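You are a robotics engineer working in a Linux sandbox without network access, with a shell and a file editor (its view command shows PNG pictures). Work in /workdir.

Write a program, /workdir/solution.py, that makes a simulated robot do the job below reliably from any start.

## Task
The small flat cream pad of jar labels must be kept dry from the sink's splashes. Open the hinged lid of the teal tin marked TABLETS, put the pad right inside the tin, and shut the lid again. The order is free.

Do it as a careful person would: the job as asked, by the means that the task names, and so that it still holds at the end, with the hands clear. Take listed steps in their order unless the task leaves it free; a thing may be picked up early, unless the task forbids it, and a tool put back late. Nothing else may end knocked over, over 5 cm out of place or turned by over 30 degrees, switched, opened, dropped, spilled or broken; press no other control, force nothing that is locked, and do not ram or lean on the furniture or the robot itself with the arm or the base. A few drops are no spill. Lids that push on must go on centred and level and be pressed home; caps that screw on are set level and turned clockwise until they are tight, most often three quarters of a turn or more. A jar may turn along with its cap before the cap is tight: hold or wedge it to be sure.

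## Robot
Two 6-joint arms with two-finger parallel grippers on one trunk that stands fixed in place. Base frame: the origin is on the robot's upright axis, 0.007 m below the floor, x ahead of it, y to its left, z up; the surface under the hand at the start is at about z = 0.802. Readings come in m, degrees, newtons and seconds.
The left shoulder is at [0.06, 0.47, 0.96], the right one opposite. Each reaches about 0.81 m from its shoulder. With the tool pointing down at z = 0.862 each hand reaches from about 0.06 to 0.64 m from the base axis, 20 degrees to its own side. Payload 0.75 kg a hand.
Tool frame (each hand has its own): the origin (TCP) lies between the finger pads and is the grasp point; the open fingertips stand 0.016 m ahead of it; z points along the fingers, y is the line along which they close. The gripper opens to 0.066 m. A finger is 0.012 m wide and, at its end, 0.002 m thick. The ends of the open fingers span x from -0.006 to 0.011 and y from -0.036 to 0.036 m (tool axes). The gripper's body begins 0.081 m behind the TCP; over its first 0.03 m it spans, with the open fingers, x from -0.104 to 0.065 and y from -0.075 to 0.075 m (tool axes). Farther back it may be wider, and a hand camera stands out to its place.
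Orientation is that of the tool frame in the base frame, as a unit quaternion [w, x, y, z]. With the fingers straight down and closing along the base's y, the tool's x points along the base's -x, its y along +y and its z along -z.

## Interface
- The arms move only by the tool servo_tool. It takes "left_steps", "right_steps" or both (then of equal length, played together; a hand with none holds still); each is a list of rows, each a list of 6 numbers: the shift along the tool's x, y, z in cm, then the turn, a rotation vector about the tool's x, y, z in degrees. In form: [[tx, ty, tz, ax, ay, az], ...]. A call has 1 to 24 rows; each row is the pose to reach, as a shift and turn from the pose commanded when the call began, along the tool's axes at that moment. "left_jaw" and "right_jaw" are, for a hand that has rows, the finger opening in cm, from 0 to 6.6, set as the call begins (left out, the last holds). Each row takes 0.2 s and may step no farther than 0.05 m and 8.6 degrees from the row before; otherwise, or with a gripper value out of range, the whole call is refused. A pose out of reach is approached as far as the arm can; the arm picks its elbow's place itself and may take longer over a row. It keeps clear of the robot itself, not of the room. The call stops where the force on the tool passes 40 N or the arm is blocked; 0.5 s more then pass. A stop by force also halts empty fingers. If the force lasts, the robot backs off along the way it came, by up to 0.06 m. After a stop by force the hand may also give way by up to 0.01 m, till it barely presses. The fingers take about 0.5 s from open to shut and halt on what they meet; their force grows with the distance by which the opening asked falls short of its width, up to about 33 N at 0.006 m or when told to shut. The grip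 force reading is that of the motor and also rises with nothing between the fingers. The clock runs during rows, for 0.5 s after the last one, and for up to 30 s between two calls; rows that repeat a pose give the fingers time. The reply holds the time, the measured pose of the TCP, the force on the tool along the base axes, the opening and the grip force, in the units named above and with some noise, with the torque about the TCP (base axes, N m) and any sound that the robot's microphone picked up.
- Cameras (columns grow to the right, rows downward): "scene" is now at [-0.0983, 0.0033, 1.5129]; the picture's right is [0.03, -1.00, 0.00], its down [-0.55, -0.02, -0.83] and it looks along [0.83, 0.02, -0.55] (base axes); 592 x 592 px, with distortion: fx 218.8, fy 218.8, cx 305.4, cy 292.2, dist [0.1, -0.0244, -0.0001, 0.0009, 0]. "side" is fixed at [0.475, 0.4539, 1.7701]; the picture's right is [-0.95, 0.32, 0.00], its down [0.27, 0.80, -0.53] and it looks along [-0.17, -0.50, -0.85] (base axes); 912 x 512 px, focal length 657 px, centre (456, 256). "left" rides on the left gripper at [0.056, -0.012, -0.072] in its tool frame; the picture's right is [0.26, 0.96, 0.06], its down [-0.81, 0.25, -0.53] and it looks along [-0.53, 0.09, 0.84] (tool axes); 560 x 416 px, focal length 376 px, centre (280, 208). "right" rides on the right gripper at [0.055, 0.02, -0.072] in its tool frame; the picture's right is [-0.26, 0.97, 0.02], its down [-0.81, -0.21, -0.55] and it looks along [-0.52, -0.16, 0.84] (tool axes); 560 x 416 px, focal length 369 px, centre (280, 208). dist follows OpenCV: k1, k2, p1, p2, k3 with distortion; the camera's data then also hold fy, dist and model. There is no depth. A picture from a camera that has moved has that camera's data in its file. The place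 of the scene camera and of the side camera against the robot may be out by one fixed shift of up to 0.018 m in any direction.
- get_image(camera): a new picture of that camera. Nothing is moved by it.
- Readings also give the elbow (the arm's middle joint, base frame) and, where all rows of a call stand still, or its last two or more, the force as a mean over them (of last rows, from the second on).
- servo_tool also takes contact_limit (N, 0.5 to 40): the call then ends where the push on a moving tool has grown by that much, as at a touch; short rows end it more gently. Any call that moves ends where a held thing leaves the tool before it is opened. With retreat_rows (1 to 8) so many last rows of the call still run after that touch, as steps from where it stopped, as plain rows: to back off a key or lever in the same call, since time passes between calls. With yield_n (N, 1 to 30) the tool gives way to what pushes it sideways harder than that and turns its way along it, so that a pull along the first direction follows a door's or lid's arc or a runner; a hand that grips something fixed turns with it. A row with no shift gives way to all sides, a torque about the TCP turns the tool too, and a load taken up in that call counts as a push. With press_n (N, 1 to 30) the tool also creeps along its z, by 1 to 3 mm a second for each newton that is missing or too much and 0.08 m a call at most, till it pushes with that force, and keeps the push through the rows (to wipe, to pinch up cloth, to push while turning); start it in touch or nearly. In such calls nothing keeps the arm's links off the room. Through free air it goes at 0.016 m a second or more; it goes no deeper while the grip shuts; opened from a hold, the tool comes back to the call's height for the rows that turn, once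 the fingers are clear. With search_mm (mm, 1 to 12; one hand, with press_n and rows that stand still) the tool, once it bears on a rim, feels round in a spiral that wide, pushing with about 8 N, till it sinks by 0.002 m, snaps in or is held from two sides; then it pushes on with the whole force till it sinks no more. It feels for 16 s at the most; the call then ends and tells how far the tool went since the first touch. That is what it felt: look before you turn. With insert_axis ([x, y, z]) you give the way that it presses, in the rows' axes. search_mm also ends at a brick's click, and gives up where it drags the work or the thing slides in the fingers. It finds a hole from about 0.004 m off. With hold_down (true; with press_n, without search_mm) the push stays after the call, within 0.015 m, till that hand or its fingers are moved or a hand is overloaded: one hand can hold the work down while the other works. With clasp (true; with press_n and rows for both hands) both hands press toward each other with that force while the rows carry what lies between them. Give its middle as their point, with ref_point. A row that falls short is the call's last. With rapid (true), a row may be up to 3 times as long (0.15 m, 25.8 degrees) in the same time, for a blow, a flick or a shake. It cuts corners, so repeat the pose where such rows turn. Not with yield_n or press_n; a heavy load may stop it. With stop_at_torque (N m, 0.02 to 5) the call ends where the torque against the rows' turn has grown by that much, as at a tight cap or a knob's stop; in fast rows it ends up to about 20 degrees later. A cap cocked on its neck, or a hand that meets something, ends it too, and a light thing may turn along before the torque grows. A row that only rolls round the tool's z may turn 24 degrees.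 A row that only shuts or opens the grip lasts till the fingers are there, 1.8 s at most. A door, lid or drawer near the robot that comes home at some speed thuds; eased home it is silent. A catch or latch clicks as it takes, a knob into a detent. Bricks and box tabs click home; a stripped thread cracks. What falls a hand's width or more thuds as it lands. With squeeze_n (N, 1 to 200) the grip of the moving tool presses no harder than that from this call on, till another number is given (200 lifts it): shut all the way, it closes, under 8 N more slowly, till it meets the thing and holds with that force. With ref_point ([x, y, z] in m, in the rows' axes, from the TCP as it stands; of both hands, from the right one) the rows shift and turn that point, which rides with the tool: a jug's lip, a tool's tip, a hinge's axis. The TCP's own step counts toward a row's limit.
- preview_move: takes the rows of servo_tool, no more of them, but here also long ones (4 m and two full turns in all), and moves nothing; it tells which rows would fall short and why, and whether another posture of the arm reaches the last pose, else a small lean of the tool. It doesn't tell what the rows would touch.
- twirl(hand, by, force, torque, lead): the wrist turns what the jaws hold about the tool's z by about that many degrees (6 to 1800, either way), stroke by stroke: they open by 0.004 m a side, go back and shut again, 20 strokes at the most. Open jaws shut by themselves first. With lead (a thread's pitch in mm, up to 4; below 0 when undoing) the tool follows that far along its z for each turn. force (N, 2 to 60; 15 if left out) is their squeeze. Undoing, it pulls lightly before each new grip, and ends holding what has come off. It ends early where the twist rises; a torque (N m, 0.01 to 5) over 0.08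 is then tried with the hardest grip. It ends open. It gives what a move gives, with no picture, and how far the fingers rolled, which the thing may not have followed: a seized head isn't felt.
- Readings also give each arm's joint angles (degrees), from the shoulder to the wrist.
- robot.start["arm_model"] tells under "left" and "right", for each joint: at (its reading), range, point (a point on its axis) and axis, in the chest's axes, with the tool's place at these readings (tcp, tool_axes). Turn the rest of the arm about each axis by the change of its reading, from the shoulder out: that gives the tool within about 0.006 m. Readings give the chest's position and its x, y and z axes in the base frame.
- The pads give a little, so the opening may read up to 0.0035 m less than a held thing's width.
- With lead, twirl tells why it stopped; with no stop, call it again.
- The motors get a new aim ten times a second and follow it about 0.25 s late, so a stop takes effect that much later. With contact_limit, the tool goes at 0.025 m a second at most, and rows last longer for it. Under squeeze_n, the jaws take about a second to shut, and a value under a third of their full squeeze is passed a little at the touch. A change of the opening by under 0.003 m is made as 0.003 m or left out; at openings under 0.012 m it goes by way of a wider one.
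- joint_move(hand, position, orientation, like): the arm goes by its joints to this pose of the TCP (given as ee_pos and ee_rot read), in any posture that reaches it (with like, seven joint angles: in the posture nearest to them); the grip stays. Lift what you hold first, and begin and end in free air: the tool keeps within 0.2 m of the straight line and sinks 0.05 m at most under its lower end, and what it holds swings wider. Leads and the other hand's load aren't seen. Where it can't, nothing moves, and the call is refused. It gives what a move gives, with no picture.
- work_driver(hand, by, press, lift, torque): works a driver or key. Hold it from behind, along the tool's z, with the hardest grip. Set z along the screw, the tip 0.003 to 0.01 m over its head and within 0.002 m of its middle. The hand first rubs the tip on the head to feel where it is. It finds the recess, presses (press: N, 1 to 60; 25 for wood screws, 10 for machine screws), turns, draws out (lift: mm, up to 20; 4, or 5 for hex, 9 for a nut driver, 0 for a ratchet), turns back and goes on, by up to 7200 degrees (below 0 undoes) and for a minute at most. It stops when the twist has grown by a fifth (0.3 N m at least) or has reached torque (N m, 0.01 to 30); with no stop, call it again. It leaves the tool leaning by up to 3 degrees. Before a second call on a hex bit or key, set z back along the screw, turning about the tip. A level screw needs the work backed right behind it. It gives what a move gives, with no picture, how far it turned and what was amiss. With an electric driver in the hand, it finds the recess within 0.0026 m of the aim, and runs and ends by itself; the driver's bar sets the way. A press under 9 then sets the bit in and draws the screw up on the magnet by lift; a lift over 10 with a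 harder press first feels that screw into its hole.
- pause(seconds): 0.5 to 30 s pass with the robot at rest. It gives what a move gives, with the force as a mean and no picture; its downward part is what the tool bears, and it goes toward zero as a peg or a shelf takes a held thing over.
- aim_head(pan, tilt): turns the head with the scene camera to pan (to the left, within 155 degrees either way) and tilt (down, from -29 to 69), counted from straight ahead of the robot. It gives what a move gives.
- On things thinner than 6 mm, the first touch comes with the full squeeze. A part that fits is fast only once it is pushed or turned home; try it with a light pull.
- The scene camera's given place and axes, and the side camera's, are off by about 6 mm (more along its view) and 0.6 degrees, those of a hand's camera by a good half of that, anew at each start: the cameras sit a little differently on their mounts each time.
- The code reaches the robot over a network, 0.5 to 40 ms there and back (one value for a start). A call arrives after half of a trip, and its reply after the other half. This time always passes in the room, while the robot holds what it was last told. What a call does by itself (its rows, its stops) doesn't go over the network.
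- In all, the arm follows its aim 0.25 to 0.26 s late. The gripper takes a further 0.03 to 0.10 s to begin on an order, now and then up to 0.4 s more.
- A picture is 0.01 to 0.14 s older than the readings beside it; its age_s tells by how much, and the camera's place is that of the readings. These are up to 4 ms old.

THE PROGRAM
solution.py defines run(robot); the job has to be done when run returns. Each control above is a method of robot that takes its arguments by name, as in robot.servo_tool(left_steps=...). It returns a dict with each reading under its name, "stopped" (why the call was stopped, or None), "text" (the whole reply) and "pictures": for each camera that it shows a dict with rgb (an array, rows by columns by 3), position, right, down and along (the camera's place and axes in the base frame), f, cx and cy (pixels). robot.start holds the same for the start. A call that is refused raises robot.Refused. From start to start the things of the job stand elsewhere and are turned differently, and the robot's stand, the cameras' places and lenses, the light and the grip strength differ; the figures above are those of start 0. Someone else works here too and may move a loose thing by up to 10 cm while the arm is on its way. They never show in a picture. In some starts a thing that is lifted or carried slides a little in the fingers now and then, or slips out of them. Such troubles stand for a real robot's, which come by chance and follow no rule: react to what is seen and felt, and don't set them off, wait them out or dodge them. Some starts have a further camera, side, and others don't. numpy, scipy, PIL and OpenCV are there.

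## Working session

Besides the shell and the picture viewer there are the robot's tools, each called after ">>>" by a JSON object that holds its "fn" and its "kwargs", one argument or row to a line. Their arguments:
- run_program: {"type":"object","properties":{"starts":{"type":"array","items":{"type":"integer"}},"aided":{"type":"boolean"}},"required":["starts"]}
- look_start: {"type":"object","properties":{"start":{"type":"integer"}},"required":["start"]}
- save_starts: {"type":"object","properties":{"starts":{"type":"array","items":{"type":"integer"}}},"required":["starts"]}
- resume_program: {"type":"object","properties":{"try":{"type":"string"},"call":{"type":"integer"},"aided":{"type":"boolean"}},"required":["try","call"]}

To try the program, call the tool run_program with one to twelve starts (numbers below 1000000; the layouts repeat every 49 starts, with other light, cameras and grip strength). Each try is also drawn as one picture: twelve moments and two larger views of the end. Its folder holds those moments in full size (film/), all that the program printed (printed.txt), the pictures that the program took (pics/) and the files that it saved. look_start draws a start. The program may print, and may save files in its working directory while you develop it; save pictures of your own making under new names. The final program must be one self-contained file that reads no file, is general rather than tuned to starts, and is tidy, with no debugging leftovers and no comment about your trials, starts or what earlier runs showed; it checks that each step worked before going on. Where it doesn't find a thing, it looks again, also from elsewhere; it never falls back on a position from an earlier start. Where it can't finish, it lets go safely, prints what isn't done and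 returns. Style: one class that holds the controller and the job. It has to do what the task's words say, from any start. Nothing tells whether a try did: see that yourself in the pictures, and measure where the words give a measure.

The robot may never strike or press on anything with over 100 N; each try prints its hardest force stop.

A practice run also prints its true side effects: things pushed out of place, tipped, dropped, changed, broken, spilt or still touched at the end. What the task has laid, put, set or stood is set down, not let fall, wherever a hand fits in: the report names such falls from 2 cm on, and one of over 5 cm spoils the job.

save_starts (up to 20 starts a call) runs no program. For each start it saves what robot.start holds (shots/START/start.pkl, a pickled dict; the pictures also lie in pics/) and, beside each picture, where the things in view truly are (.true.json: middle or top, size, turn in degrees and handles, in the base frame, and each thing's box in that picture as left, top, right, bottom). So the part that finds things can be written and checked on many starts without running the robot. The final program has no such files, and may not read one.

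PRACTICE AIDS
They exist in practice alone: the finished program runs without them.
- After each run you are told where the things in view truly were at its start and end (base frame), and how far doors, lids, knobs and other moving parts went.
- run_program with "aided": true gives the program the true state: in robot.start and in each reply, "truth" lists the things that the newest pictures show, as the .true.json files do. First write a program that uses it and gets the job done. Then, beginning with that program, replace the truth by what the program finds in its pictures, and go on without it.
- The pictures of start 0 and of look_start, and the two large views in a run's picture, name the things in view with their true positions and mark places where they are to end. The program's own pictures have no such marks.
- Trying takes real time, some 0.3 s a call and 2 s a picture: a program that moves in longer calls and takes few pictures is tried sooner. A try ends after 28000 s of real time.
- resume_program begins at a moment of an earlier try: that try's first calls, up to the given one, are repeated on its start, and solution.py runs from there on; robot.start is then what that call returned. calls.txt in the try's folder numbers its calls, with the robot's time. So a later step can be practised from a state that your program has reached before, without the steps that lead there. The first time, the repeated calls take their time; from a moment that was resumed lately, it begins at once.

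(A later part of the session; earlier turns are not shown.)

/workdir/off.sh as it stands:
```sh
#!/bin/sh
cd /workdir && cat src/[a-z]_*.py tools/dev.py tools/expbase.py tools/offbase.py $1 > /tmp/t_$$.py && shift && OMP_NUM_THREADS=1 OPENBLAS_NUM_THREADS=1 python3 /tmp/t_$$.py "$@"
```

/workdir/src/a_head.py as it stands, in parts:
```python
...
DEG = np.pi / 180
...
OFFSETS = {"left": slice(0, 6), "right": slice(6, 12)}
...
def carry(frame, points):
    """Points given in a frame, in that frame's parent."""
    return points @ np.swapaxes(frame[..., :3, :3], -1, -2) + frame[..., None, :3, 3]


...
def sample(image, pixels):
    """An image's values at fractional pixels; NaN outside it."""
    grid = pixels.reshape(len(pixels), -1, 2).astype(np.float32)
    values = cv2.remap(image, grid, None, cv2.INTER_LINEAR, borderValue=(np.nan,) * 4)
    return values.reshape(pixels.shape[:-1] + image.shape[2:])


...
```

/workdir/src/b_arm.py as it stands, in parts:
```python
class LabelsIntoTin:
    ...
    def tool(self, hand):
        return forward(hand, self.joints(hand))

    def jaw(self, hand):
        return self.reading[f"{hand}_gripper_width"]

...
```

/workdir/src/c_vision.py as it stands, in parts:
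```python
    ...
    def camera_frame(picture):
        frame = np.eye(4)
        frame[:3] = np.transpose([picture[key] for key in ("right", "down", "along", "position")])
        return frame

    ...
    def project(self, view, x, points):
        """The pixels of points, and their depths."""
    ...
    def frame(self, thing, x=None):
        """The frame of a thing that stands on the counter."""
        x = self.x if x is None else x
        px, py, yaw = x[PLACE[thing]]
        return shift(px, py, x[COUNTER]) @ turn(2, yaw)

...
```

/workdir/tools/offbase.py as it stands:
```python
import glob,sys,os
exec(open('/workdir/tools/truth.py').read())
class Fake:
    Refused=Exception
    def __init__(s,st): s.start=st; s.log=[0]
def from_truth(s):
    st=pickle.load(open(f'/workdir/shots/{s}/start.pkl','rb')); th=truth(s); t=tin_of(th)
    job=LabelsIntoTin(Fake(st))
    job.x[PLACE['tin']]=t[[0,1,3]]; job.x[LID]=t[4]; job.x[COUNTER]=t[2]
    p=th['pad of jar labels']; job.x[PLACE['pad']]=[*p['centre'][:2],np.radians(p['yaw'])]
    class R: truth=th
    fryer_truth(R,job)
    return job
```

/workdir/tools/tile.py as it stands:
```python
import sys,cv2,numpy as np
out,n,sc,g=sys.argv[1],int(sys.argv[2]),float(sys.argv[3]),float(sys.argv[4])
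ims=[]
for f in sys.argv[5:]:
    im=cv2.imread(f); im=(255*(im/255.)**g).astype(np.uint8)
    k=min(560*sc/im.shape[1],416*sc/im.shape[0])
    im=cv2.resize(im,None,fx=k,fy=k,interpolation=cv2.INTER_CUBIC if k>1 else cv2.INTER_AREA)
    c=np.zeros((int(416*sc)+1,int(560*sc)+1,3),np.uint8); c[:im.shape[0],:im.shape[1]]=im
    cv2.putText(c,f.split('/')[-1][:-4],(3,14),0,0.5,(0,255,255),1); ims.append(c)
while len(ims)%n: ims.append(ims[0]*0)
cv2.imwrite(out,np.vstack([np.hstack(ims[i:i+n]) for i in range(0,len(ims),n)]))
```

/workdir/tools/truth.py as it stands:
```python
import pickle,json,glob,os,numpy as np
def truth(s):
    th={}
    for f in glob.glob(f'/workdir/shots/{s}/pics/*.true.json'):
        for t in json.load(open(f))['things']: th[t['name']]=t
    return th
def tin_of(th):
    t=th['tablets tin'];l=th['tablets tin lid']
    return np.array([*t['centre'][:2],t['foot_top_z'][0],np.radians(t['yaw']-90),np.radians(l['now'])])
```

View /workdir/v/a.png

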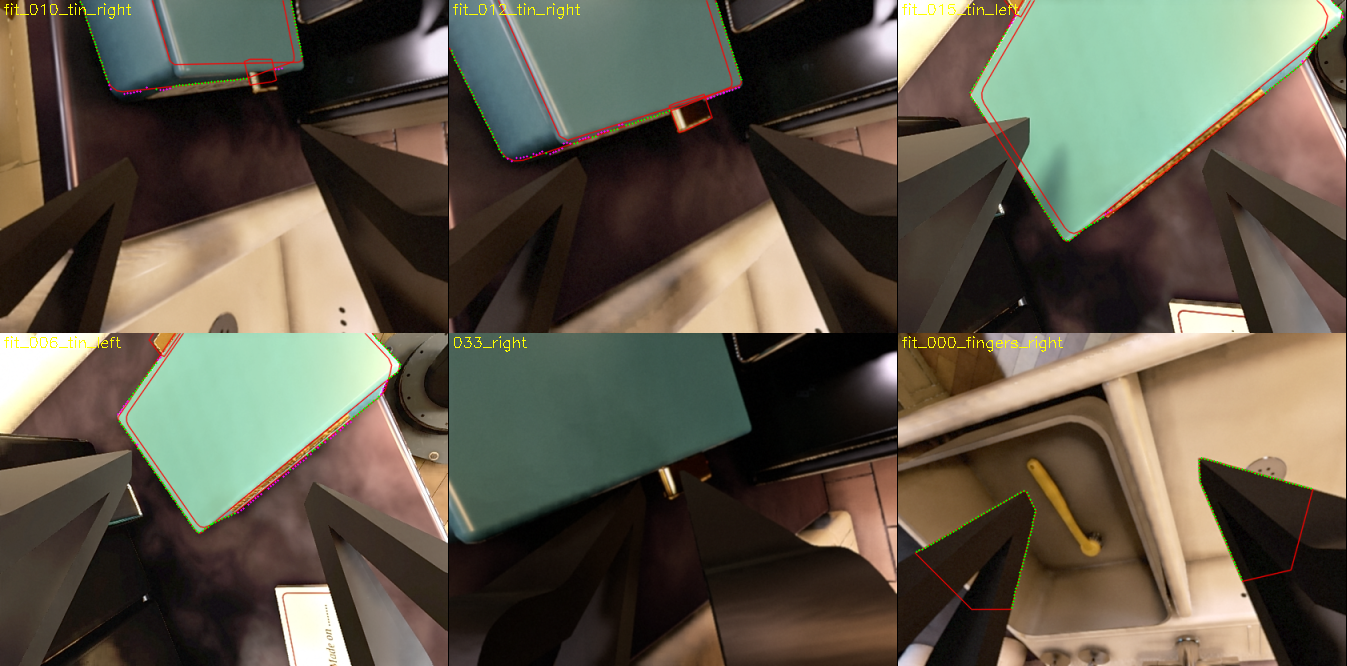

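```bash
cd /workdir && ls runs/016_start2/film; cat runs/016_start2/calls.txt | sed -n 20,45p | cut -c1-150; python3 tools/tile.py v/a.png 2 0.9 1 $(ls runs/016_start2/film/* | sed -n '6p;8p;10p;12p')
```

```text
00_0s.png
01_6s.png
02_17s.png
03_28s.png
04_38s.png
05_47s.png
06_49s.png
07_51s.png
08_54s.png
09_56s.png
10_61s.png
11_62s.png
20 41.8 s servo_tool
21 43.0 s servo_tool
22 44.3 s servo_tool
23 45.2 s servo_tool
24 46.2 s servo_tool
25 47.1 s servo_tool
26 47.1 s get_image
27 47.1 s get_image
28 48.6 s servo_tool
29 48.7 s get_image
30 49.6 s servo_tool
31 49.6 s get_image
32 50.5 s servo_tool
33 50.5 s get_image
34 50.6 s get_image
35 52.2 s servo_tool
36 52.2 s get_image
37 53.5 s servo_tool
38 53.6 s get_image
39 54.9 s servo_tool
40 54.9 s get_image
41 56.2 s servo_tool
42 56.2 s get_image
43 56.3 s get_image
44 56.3 s get_image
45 58.8 s servo_tool
```

View /workdir/v/a.png

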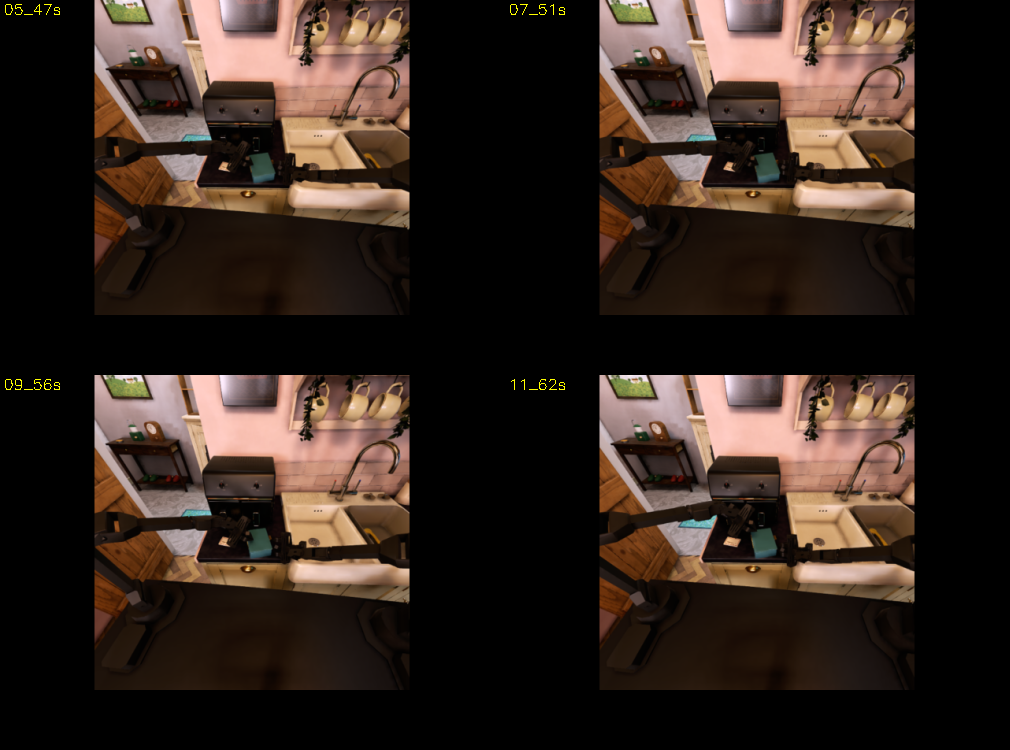

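```bash
cd /workdir && cat > tools/calls.py <<'EOF'
import pickle,numpy as np,sys,glob
np.set_printoptions(suppress=True,linewidth=200)
L=pickle.load(open(glob.glob(f'/workdir/runs/{sys.argv[1]}')[0]+'/log.pkl','rb'))
for i in range(int(sys.argv[2]),min(int(sys.argv[3]),len(L))):
    r=L[i]; k=r['_call'][1]
    if r['_call'][0]!='servo_tool': continue
    m='left' if 'left_steps' in k else 'right'; h=sys.argv[4] if len(sys.argv)>4 else m
    print(i,m[0],len(k[m+'_steps']),np.round(k[m+'_steps'][-1],1),{a:b for a,b in k.items() if 'steps' not in a and 'axis' not in a} or '','pos',np.round(np.array(r[h+'_ee_pos'])*1e3,1),'F',np.round(r[h+'_force']),'q',np.round(np.delete(r[h+'_joint angles'],2)),r[h+'_gripper_width'],r[h+'_grasp_force'],'STOP' if r['stopped'] else '',[l for l in r['text'].split('\n') if not l.startswith(('left','right','chest','head','time','stop'))] or '')
EOF
python3 tools/calls.py 016_start2 7 50 right; python3 tools/calls.py 016_start37 7 50 left
```

```text
7 r 24 [-17.4   2.6   4.2  59.5  -5.3 -86.7]  pos [ 419.7 -426.1 1119.8] F [-1.  0.  6.] q [ 32. -16. 111. -54.  71. -49.] 0.066 0.1  
8 r 24 [ -27.6   -0.6  -11.7   69.    16.7 -113.6]  pos [ 394.3 -139.4 1042.7] F [0. 0. 5.] q [  56.   -4.  125. -107.   30. -105.] 0.066 0.0  
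9 r 6 [  1.2 -10.   -1.8  14.8   9.9 -30.9]  pos [324.3 -85.  988.3] F [1. 0. 5.] q [  63.   -0.  128. -119.   20. -120.] 0.0658 0.0  
11 r 6 [-0.2  1.2  4.6 -1.2 -0.6  5.9]  pos [356.2 -56.4 985.6] F [-6. -8.  9.] q [  60.    7.  121. -126.   19. -109.] 0.066 0.1  
13 r 3 [-0.  0.  0.  0. -0.  0.] {'right_jaw': 1.3} pos [356.3 -55.4 985.4] F [-3. -6. 12.] q [  60.    7.  120. -126.   19. -109.] 0.0128 0.1  
14 l 6 [-0.2  2.2  4.3  1.5 -0.1  2.7]  pos [356.3 -55.5 985.4] F [-4. -5. 12.] q [  60.    7.  120. -126.   19. -109.] 0.0128 0.1  
16 l 3 [ 0.  0.  0. -0.  0. -0.] {'left_jaw': 0} pos [356.3 -55.5 985.4] F [-4. -6. 12.] q [  60.    7.  120. -126.   19. -109.] 0.0128 0.0  
17 l 2 [ 0.2  1.2  0.9  0.5 -0.9  1.6]  pos [356.3 -55.5 985.4] F [-4. -5. 14.] q [  60.    7.  120. -126.   19. -109.] 0.0128 0.0  
18 l 2 [-0.2  0.3  0.4 -0.   0.4 -0.4]  pos [356.3 -55.5 985.4] F [-4. -5. 12.] q [  60.    7.  120. -126.   19. -109.] 0.0128 0.0  
19 l 10 [ 0.  0.  0. -0. -0. -0.] {'press_n': 15, 'hold_down': True} pos [356.6 -55.6 985.3] F [-4. -5. 12.] q [  60.    7.  120. -126.   19. -109.] 0.0128 0.0  
20 r 4 [-0.9 -0.9  1.9  1.9 -1.5  0.6]  pos [363.4 -48.6 977.4] F [-16. -17.  19.] q [  60.    9.  118. -123.   18. -111.] 0.0128 0.1  
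21 r 2 [-1.  -0.8  0.5  0.6 -1.1 -0.9]  pos [366.1 -48.2 979.9] F [ 2. -0.  2.] q [  60.    9.  118. -126.   18. -108.] 0.0127 0.0 STOP 
22 r 4 [-1.  -1.   2.7  1.4 -1.4 -1.2]  pos [383.1 -38.8 972.4] F [-5. -9.  9.] q [  58.   13.  114. -126.   18. -108.] 0.0141 2.6  
23 r 2 [-0.5 -1.8  0.4  1.9 -0.5 -1.8]  pos [382.7 -36.9 971.7] F [ 2. -2. 20.] q [  58.   13.  114. -128.   18. -107.] 0.0149 5.0  
24 r 2 [-0.6 -0.9  0.3  1.3 -0.9 -0. ]  pos [383.8 -37.9 970.8] F [ 0.  0. 18.] q [  58.   13.  114. -126.   18. -108.] 0.0155 5.1  
25 r 2 [-0.4 -0.8  0.2  1.1 -0.3 -0.6]  pos [383.  -37.  971.2] F [-2.  1. 27.] q [  58.   13.  114. -128.   18. -108.] 0.0156 6.1  
28 r 5 [ 0.9 -0.4  0.5  0.4  0.2 -0.1]  pos [386.3 -35.8 969.8] F [ -6. -21.  27.] q [  58.   14.  114. -125.   18. -112.] 0.0179 10.9  
30 r 2 [ 0.4 -0.1  0.1 -0.   0.  -0. ]  pos [387.9 -34.6 969.8] F [ -3. -24.  28.] q [  58.   14.  113. -123.   18. -114.] 0.018 10.2  
32 r 2 [ 0.4 -0.1  0.1  0.   0.   0. ]  pos [388.6 -33.5 970. ] F [ -3. -24.  27.] q [  59.   14.  112. -122.   18. -115.] 0.018 10.5  
35 r 3 [-0.  0.  0. -0. -0.  0.] {'right_jaw': 2.0} pos [375.3 -27.1 933.6] F [-1. -6. 10.] q [  60.   18.  113. -122.   18. -114.] 0.0187 0.1  
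37 r 3 [-0.  0.  0. -0. -0.  0.] {'right_jaw': 2.6} pos [376.3 -27.1 935.3] F [ 2. -6. 10.] q [  60.   18.  113. -120.   18. -116.] 0.0229 0.0  
39 r 3 [-0.  0.  0. -0. -0.  0.] {'right_jaw': 3.2} pos [378.2 -26.9 937.7] F [ 2. -4. 12.] q [  60.   18.  113. -122.   18. -114.] 0.0293 0.0  
41 r 3 [-0.  0.  0. -0. -0.  0.] {'right_jaw': 4.0} pos [379.8 -27.  940.9] F [ 5. -2. 14.] q [  60.   17.  112. -122.   18. -114.] 0.0366 0.0  
45 l 8 [ 1.  -4.6 -6.1 -0.4 -0.9  0.4]  pos [379.9 -27.  941. ] F [ 5. -2. 13.] q [  60.   17.  112. -122.   18. -114.] 0.0366 0.1  
46 r 3 [-0.  0.  0. -0. -0.  0.] {'right_jaw': 1.3} pos [373.9 -26.7 930.3] F [ 1. -4.  6.] q [  60.   18.  113. -121.   17. -116.] 0.0105 0.1  
47 r 4 [-1.5  1.6 -1.6 -1.4  0.3  0.3]  pos [371.9 -26.6 932.1] F [1. 2. 1.] q [  60.   18.  114. -125.   17. -112.] 0.011 0.1 STOP 
48 r 12 [ -1.    2.4 -10.3  -3.1   1.2   3.4]  pos [359.8 -29.4 943.9] F [-8. -9.  2.] q [  61.   15.  115. -123.   18. -113.] 0.0102 0.0 STOP 
7 l 24 [-17.3 -18.6   7.6 -52.7 -41.9  75.6]  pos [ 419.6  263.6 1085.7] F [ 0. -1.  7.] q [ 52.  -9. 116. -67.  57.  -0.] 0.0659 0.2  
8 l 13 [-20.2 -16.5 -12.6 -17.4 -47.3  54.3]  pos [259.4  45.3 991.2] F [-0. -2.  6.] q [  76.    1.  125. -102.   28.   -6.] 0.0659 0.1  
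10 l 6 [ 1.2  0.4  5.1 -0.4  0.7 -2. ]  pos [296.7  16.5 969.7] F [-7. 12.  2.] q [  71.   10.  119. -111.   25.    2.] 0.0659 0.1  
12 l 3 [-0.  0.  0.  0. -0.  0.] {'left_jaw': 1.3} pos [297.7  15.9 969.9] F [-3. 11.  4.] q [  71.   10.  118. -110.   24.    1.] 0.0137 0.0  
13 r 6 [ 2.8 -3.6  2.6  0.3 -1.5  2. ]  pos [297.7  15.9 970. ] F [-3. 10.  3.] q [  71.   10.  118. -110.   24.    1.] 0.0137 0.1  
15 r 3 [-0.  0. -0.  0.  0. -0.] {'right_jaw': 0} pos [297.7  15.9 970. ] F [-4. 10.  3.] q [  71.   10.  118. -110.   24.    1.] 0.0137 0.0  
16 r 2 [ 1.  -0.7  0.9  0.  -0.3  0.3]  pos [297.7  15.9 970. ] F [-3. 12.  4.] q [  71.   10.  118. -110.   24.    1.] 0.0137 0.0  
17 r 1 [-1.2  1.5 -1.4 -0.6 -1.3 -1.7]  pos [297.7  15.9 970. ] F [-3. 10.  3.] q [  71.   10.  118. -110.   24.    1.] 0.0137 0.1  
18 r 1 [ 0.7 -1.1  1.2  0.1  1.   1.2]  pos [297.7  15.9 970. ] F [-3. 10.  4.] q [  71.   10.  118. -110.   24.    1.] 0.0137 0.0  
19 r 1 [ 0.1 -0.3 -0.   0.3  0.4  0.1]  pos [297.7  15.9 970. ] F [-4. 11.  4.] q [  71.   10.  118. -110.   24.    1.] 0.0137 0.1  
20 r 2 [ 1.  -0.7  0.4  0.3  0.5  0.8]  pos [297.7  15.9 970. ] F [-2. 11.  4.] q [  71.   10.  118. -110.   24.    1.] 0.0137 0.0  
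21 r 10 [ 0.  0.  0.  0. -0. -0.] {'press_n': 15, 'hold_down': True} pos [297.7  15.9 970. ] F [-3. 11.  3.] q [  71.   10.  118. -110.   24.    1.] 0.0137 0.0  
22 l 2 [ 0.6 -0.   1.7  0.3  0.5 -0.3]  pos [312.1   6.4 964.8] F [-5. 13.  1.] q [  70.   13.  115. -111.   24.    2.] 0.0137 0.1  
23 l 1 [ 0.8  0.5 -1.  -1.   0.7 -0.4]  pos [312.8   8.2 962.8] F [  4. -15.  -5.] q [  70.   13.  116. -112.   24.    3.] 0.0137 0.1  
24 l 1 [-0.2  0.2 -0.2 -0.  -0.1 -0.4]  pos [312.4   8.7 963.3] F [  8. -14.  -7.] q [  70.   13.  116. -112.   24.    2.] 0.0137 0.1  
25 l 1 [ 0.3  0.7  0.1 -0.8  0.  -0. ]  pos [311.8   8.  965.6] F [ 0. -6. -7.] q [  70.   12.  116. -112.   24.    3.] 0.0137 0.0  
26 l 4 [-0.9 -1.6  2.9  1.8 -0.7  1.1]  pos [323.7  -3.6 956. ] F [-7. 12.  3.] q [  68.   16.  113. -114.   23.    3.] 0.0137 0.0  
27 l 1 [ 0.1  0.   0.1 -0.1  0.4 -0.1]  pos [324.4  -5.3 955.6] F [-4. 13.  3.] q [  68.   16.  112. -114.   23.    3.] 0.0137 0.0  
30 l 3 [ 0.5 -0.1  0.4 -0.1 -0.2 -0. ]  pos [326.6  -6.7 955.5] F [-12.  14.   3.] q [  68.   16.  112. -114.   23.    3.] 0.0133 0.0  
32 l 2 [ 0.3 -0.1  0.2 -0.   0.  -0. ]  pos [327.2  -7.4 955.3] F [-14.  14.   3.] q [  68.   16.  112. -114.   22.    4.] 0.013 0.0  
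34 l 2 [ 0.3 -0.1  0.2 -0.   0.   0. ]  pos [328.2  -8.9 954.8] F [-16.  15.   3.] q [  68.   17.  111. -115.   21.    4.] 0.013 0.0  
37 l 3 [0. 0. 0. 0. 0. 0.] {'left_jaw': 2.0} pos [328.   -9.2 954.8] F [-1. -1.  1.] q [  68.   17.  111. -115.   21.    4.] 0.0194 0.1  
39 l 3 [0. 0. 0. 0. 0. 0.] {'left_jaw': 2.6} pos [327.7  -9.2 954.7] F [ 1. -2. -0.] q [  68.   17.  111. -115.   21.    4.] 0.0256 0.1  
41 l 3 [0. 0. 0. 0. 0. 0.] {'left_jaw': 3.2} pos [327.2  -9.4 954.4] F [ 2. -0. -1.] q [  68.   17.  111. -115.   21.    4.] 0.0302 0.1  
43 l 3 [0. 0. 0. 0. 0. 0.] {'left_jaw': 4.0} pos [326.5  -9.5 954.1] F [-2. -1.  0.] q [  68.   17.  112. -115.   21.    5.] 0.0392 0.1  
47 r 9 [-5.1  5.2 -4.4  0.   0.2 -1.8]  pos [326.4  -9.6 954.1] F [-1. -0.  1.] q [  68.   17.  112. -115.   21.    4.] 0.04 0.0  
48 l 3 [0. 0. 0. 0. 0. 0.] {'left_jaw': 1.3} pos [326.7  -9.5 954.3] F [-0.  0.  0.] q [  68.   17.  112. -115.   21.    4.] 0.013 0.1  
49 l 1 [-0.7  1.3 -2.2 -1.2  0.6 -0.7]  pos [322.6  -5.1 955.1] F [  7. -15.  -6.] q [  69.   16.  112. -113.   24.    3.] 0.013 0.1  
```

```bash
cd /workdir && python3 - <<'EOF'
exec(open('tools/truth.py').read())
for s in range(49):
    th=truth(s)
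    if 'left fryer dial' in th and 'right fryer dial' in th:
        a=np.array(th['left fryer dial']['centre'][:2]); b=np.array(th['right fryer dial']['centre'][:2]); d=a-b; y=np.arctan2(d[1],d[0])-np.pi/2
        R=np.array([[np.cos(y),np.sin(y)],[-np.sin(y),np.cos(y)]]); o=(a+b)/2
        print(s,round(np.degrees(y)),'tin',(R@(th['tablets tin']['centre'][:2]-o)).round(2),[(n[:4],(R@(np.array(th[n].get('pivot',th[n]['centre'])[:2])-o)).round(3).tolist(),th[n].get('yaw') and round(th[n]['yaw']-np.degrees(y))) for n in ('washing-up bowl','tap spout') if n in th])
EOF
python3 tools/tile.py v/a.png 2 0.8 0.8 $(ls shots/{0,2,19,38,1,8,27,6}/pics/000_side.png 2>/dev/null | head -4); ls shots/{0,2,19,38,1,8,27,6}/pics/000_side.png
```

```text
0 3 tin [-0.14 -0.13] [('wash', [-0.071, -0.845], -89)]
1 -4 tin [-0.19 -0.16] []
2 5 tin [-0.19 -0.11] [('wash', [-0.077, -0.845], -91)]
3 1 tin [-0.19 -0.17] []
4 -1 tin [-0.11 -0.18] []
6 5 tin [-0.16 -0.16] []
7 1 tin [-0.21 -0.19] []
10 0 tin [-0.11 -0.17] []
11 0 tin [-0.13 -0.17] [('wash', [-0.076, -0.845], -90), ('tap ', [0.219, -0.665], None)]
12 1 tin [-0.18 -0.12] []
13 -5 tin [-0.21 -0.18] [('wash', [-0.072, -0.845], -90)]
14 -2 tin [-0.16 -0.17] [('wash', [-0.09, -0.843], -90)]
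15 2 tin [-0.2  -0.15] []
16 3 tin [-0.16 -0.15] []
17 -1 tin [-0.14 -0.14] [('wash', [-0.076, -0.845], -90), ('tap ', [0.219, -0.666], None)]
18 6 tin [-0.21 -0.16] [('wash', [-0.077, -0.846], -91)]
19 39 tin [-0.17 -0.11] []
21 -1 tin [-0.19 -0.11] []
22 5 tin [-0.15 -0.18] [('wash', [-0.063, -0.838], -90)]
23 0 tin [-0.2  -0.13] []
24 3 tin [-0.15 -0.17] [('wash', [-0.074, -0.845], -90)]
25 3 tin [-0.2  -0.14] []
26 0 tin [-0.17 -0.09] [('wash', [-0.074, -0.845], -90), ('tap ', [0.22, -0.664], None)]
29 6 tin [-0.19 -0.13] [('wash', [-0.074, -0.845], -90)]
30 5 tin [-0.19 -0.12] []
31 7 tin [-0.16 -0.13] []
32 7 tin [-0.22 -0.15] []
33 -3 tin [-0.19 -0.07] []
35 7 tin [-0.15 -0.17] []
36 -2 tin [-0.19 -0.1 ] [('wash', [-0.076, -0.844], -90), ('tap ', [0.219, -0.665], None)]
38 39 tin [-0.14 -0.16] []
40 -2 tin [-0.14 -0.17] []
42 5 tin [-0.13 -0.14] []
45 0 tin [-0.16 -0.13] []
46 4 tin [-0.12 -0.18] [('wash', [-0.093, -0.842], -92)]
47 0 tin [-0.15 -0.16] []
48 6 tin [-0.22 -0.1 ] []
shots/0/pics/000_side.png
shots/1/pics/000_side.png
shots/19/pics/000_side.png
shots/2/pics/000_side.png
shots/27/pics/000_side.png
shots/38/pics/000_side.png
shots/6/pics/000_side.png
shots/8/pics/000_side.png
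```

View /workdir/v/a.png

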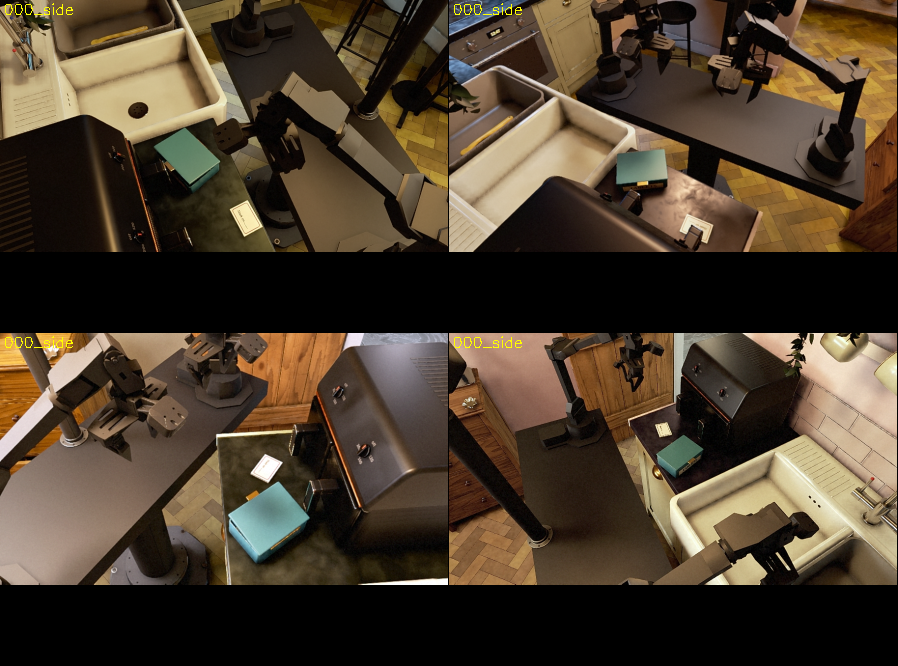

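```bash
cd /workdir && cat > /tmp/o.py <<'EOF'
job=from_truth(2); L=pickle.load(open('runs/016_start2/log.pkl','rb'))
Fi=np.linalg.inv(job.frame('fryer'))
job.x[OFFSETS['right']]=np.array([2,1,0,-2.2,1.5,-2.4])*DEG
for i in (9,11,13,20,21,22,25,32,35,41,46,47,48):
    job.reading=L[i]; T=Fi@job.tool('right'); j=job.jaw('right')
    P=carry(T,np.array([[0,s*y,z] for s in (-1,) for y,z in ((j/2,.016),(j/2+.029,-.066),(.075,-.081),(.075,-.111))]+[[-.104,-.02,-.09],[.065,0,-.08]])*[1,np.sign(T[2,1]),1])
    print(i,(P*1000).round().astype(int).tolist(),(Fi[:3,:3]@L[i]['right_force']).round(),np.round(Fi[:3,:3]@L[i]['right_torque'],1))
print(T)
EOF
./off.sh /tmp/o.py; python3 - <<'EOF'
import cv2,numpy as np
a=cv2.imread('/workdir/shots/2/pics/000_side.png')[130:400,330:700]; b=cv2.imread('/workdir/shots/1/pics/000_side.png')[150:420,180:550]; c=cv2.imread('/workdir/shots/19/pics/000_side.png')[20:290,130:500]
cv2.imwrite('/workdir/v/a.png',(255*(cv2.resize(np.hstack([a,b,c]),None,fx=1.5,fy=1.5,interpolation=cv2.INTER_CUBIC)/255.)**.7).astype('u1'))
EOF
```

```text
9 [[-261, -230, 38], [-331, -279, 48], [-348, -289, 43], [-369, -306, 56], [-272, -375, 71], [-346, -230, 123]] [1. 0. 5.] [ 0.1 -0.1 -0.2]
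11 [[-229, -199, 35], [-302, -246, 44], [-319, -254, 39], [-340, -272, 51], [-246, -346, 55], [-310, -204, 124]] [-6. -8.  9.] [-0.6  1.  -0.1]
13 [[-215, -199, 58], [-287, -246, 66], [-318, -254, 39], [-339, -271, 51], [-245, -345, 55], [-311, -203, 123]] [-3. -6. 12.] [-0.7  1.3 -0. ]
20 [[-208, -193, 49], [-280, -239, 60], [-312, -247, 34], [-333, -264, 47], [-240, -338, 48], [-301, -196, 118]] [-18. -16.  19.] [-1.4  2.  -0.3]
21 [[-205, -192, 52], [-278, -239, 62], [-309, -246, 35], [-330, -263, 47], [-237, -338, 49], [-299, -196, 120]] [ 2. -0.  2.] [-0.   0.4  0.2]
22 [[-188, -184, 43], [-261, -229, 54], [-293, -236, 27], [-314, -253, 40], [-222, -329, 41], [-281, -186, 112]] [-6. -8.  9.] [-0.1  0.4 -0.4]
25 [[-188, -182, 42], [-261, -228, 51], [-292, -235, 25], [-313, -253, 38], [-220, -327, 41], [-282, -185, 110]] [-1.  2. 27.] [-0.3  0.5 -1.4]
32 [[-183, -180, 39], [-256, -225, 49], [-286, -233, 24], [-308, -249, 36], [-215, -325, 44], [-277, -179, 107]] [ -5. -24.  27.] [ 0.1 -0.2  0.2]
35 [[-197, -173, 1], [-268, -220, 17], [-299, -230, -6], [-319, -247, 9], [-224, -319, 15], [-288, -172, 74]] [-2. -6. 10.] [-0.  -0.1 -0.1]
41 [[-197, -174, 1], [-269, -220, 16], [-295, -229, 0], [-315, -246, 14], [-221, -319, 21], [-284, -172, 80]] [ 5. -2. 14.] [ 0.1 -0.   0. ]
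46 [[-196, -173, 1], [-267, -220, 18], [-301, -230, -8], [-321, -246, 7], [-226, -319, 13], [-289, -171, 71]] [ 0. -4.  6.] [ 0.1 -0.2 -0. ]
47 [[-198, -172, 3], [-269, -220, 19], [-302, -231, -7], [-322, -248, 7], [-225, -319, 14], [-292, -173, 72]] [1. 2. 1.] [ 0.   0.1 -0. ]
48 [[-210, -174, 15], [-281, -223, 31], [-314, -233, 4], [-334, -250, 18], [-237, -321, 24], [-304, -176, 84]] [-8. -9.  2.] [-0.  -0.2 -0.2]
[[-0.4976  0.5572  0.6648 -0.218 ]
 [ 0.8175  0.0449  0.5742 -0.1831]
 [ 0.2901  0.8292 -0.4778  0.0274]
 [ 0.      0.      0.      1.    ]]
```

View /workdir/v/a.png

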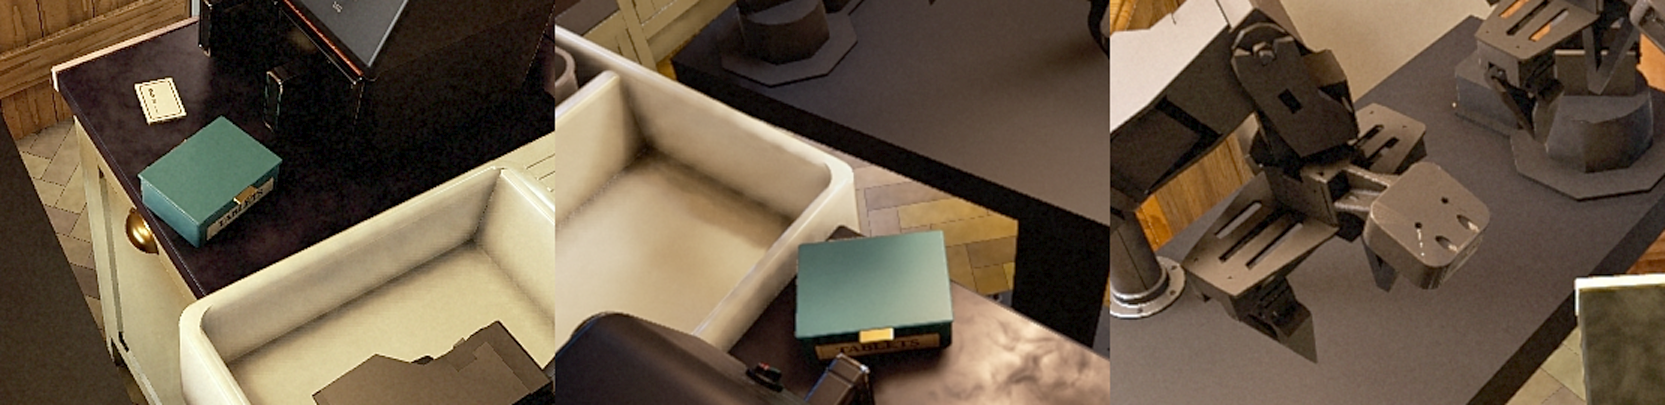

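```bash
cd /workdir && cat > /tmp/o.py <<'EOF'
out=[]
for s in range(49):
    th=truth(s)
    if not('left fryer dial' in th and 'right fryer dial' in th): continue
    job=from_truth(s); F=job.frame('fryer')
    for c in ('side','scene'):
        p=job.robot.start['pictures'].get(c)
        if p is None: continue
        v=dict(p,camera='scene'); cam=(np.linalg.inv(F)@job.camera_frame(v))[:3,3]
        ys=np.arange(-.2,-.32,-.001); X,Y=np.meshgrid(np.linspace(-.27,-.0,28),ys,indexing='ij')
        px=job.project(v,job.x,carry(F,np.c_[X.ravel(),Y.ravel(),0*X.ravel()]))[0].reshape(X.shape+(2,))
        im=np.log(sample(v['rgb'].astype('f4'),px)[...,0]+20); g=np.nanmedian(im[:,4:]-im[:,:-4],0)
        if np.isfinite(g).any(): out.append(((cam[1]+.27)/cam[2],ys[2:-2][np.nanargmax(g)],np.nanmax(g),s,c))
print(' | '.join('%.2f %.3f'%o[:2] for o in sorted(out) if o[2]>.35))
EOF
./off.sh /tmp/o.py 2>/dev/null
```

```text
-0.90 -0.240 | -0.81 -0.240 | -0.75 -0.237 | -0.73 -0.251 | -0.73 -0.256 | -0.64 -0.257 | -0.63 -0.242 | -0.60 -0.244 | -0.58 -0.257 | -0.57 -0.251 | -0.56 -0.247 | -0.55 -0.240 | -0.53 -0.264 | -0.50 -0.226 | 0.14 -0.257 | 0.16 -0.252 | 0.17 -0.243 | 0.18 -0.249 | 0.18 -0.247 | 0.18 -0.256 | 0.19 -0.247 | 0.19 -0.250 | 0.20 -0.267 | 0.21 -0.258 | 0.21 -0.254 | 0.21 -0.252 | 0.22 -0.255 | 0.22 -0.260 | 0.23 -0.252 | 0.24 -0.263 | 0.24 -0.260 | 0.24 -0.244 | 0.24 -0.248 | 0.25 -0.262 | 0.26 -0.271 | 0.26 -0.264 | 0.27 -0.254 | 0.27 -0.254 | 0.28 -0.245 | 0.28 -0.266 | 0.28 -0.253 | 0.28 -0.256 | 0.28 -0.265 | 0.28 -0.267 | 0.28 -0.268 | 0.30 -0.262 | 0.30 -0.254 | 0.42 -0.249 | 0.44 -0.255 | 0.49 -0.266 | 0.54 -0.259 | 0.55 -0.255 | 0.57 -0.266 | 0.58 -0.251 | 0.64 -0.263 | 0.65 -0.264 | 0.71 -0.259 | 0.75 -0.259 | 0.82 -0.256 | 0.87 -0.251 | 0.88 -0.252 | 1.11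 -0.280
```

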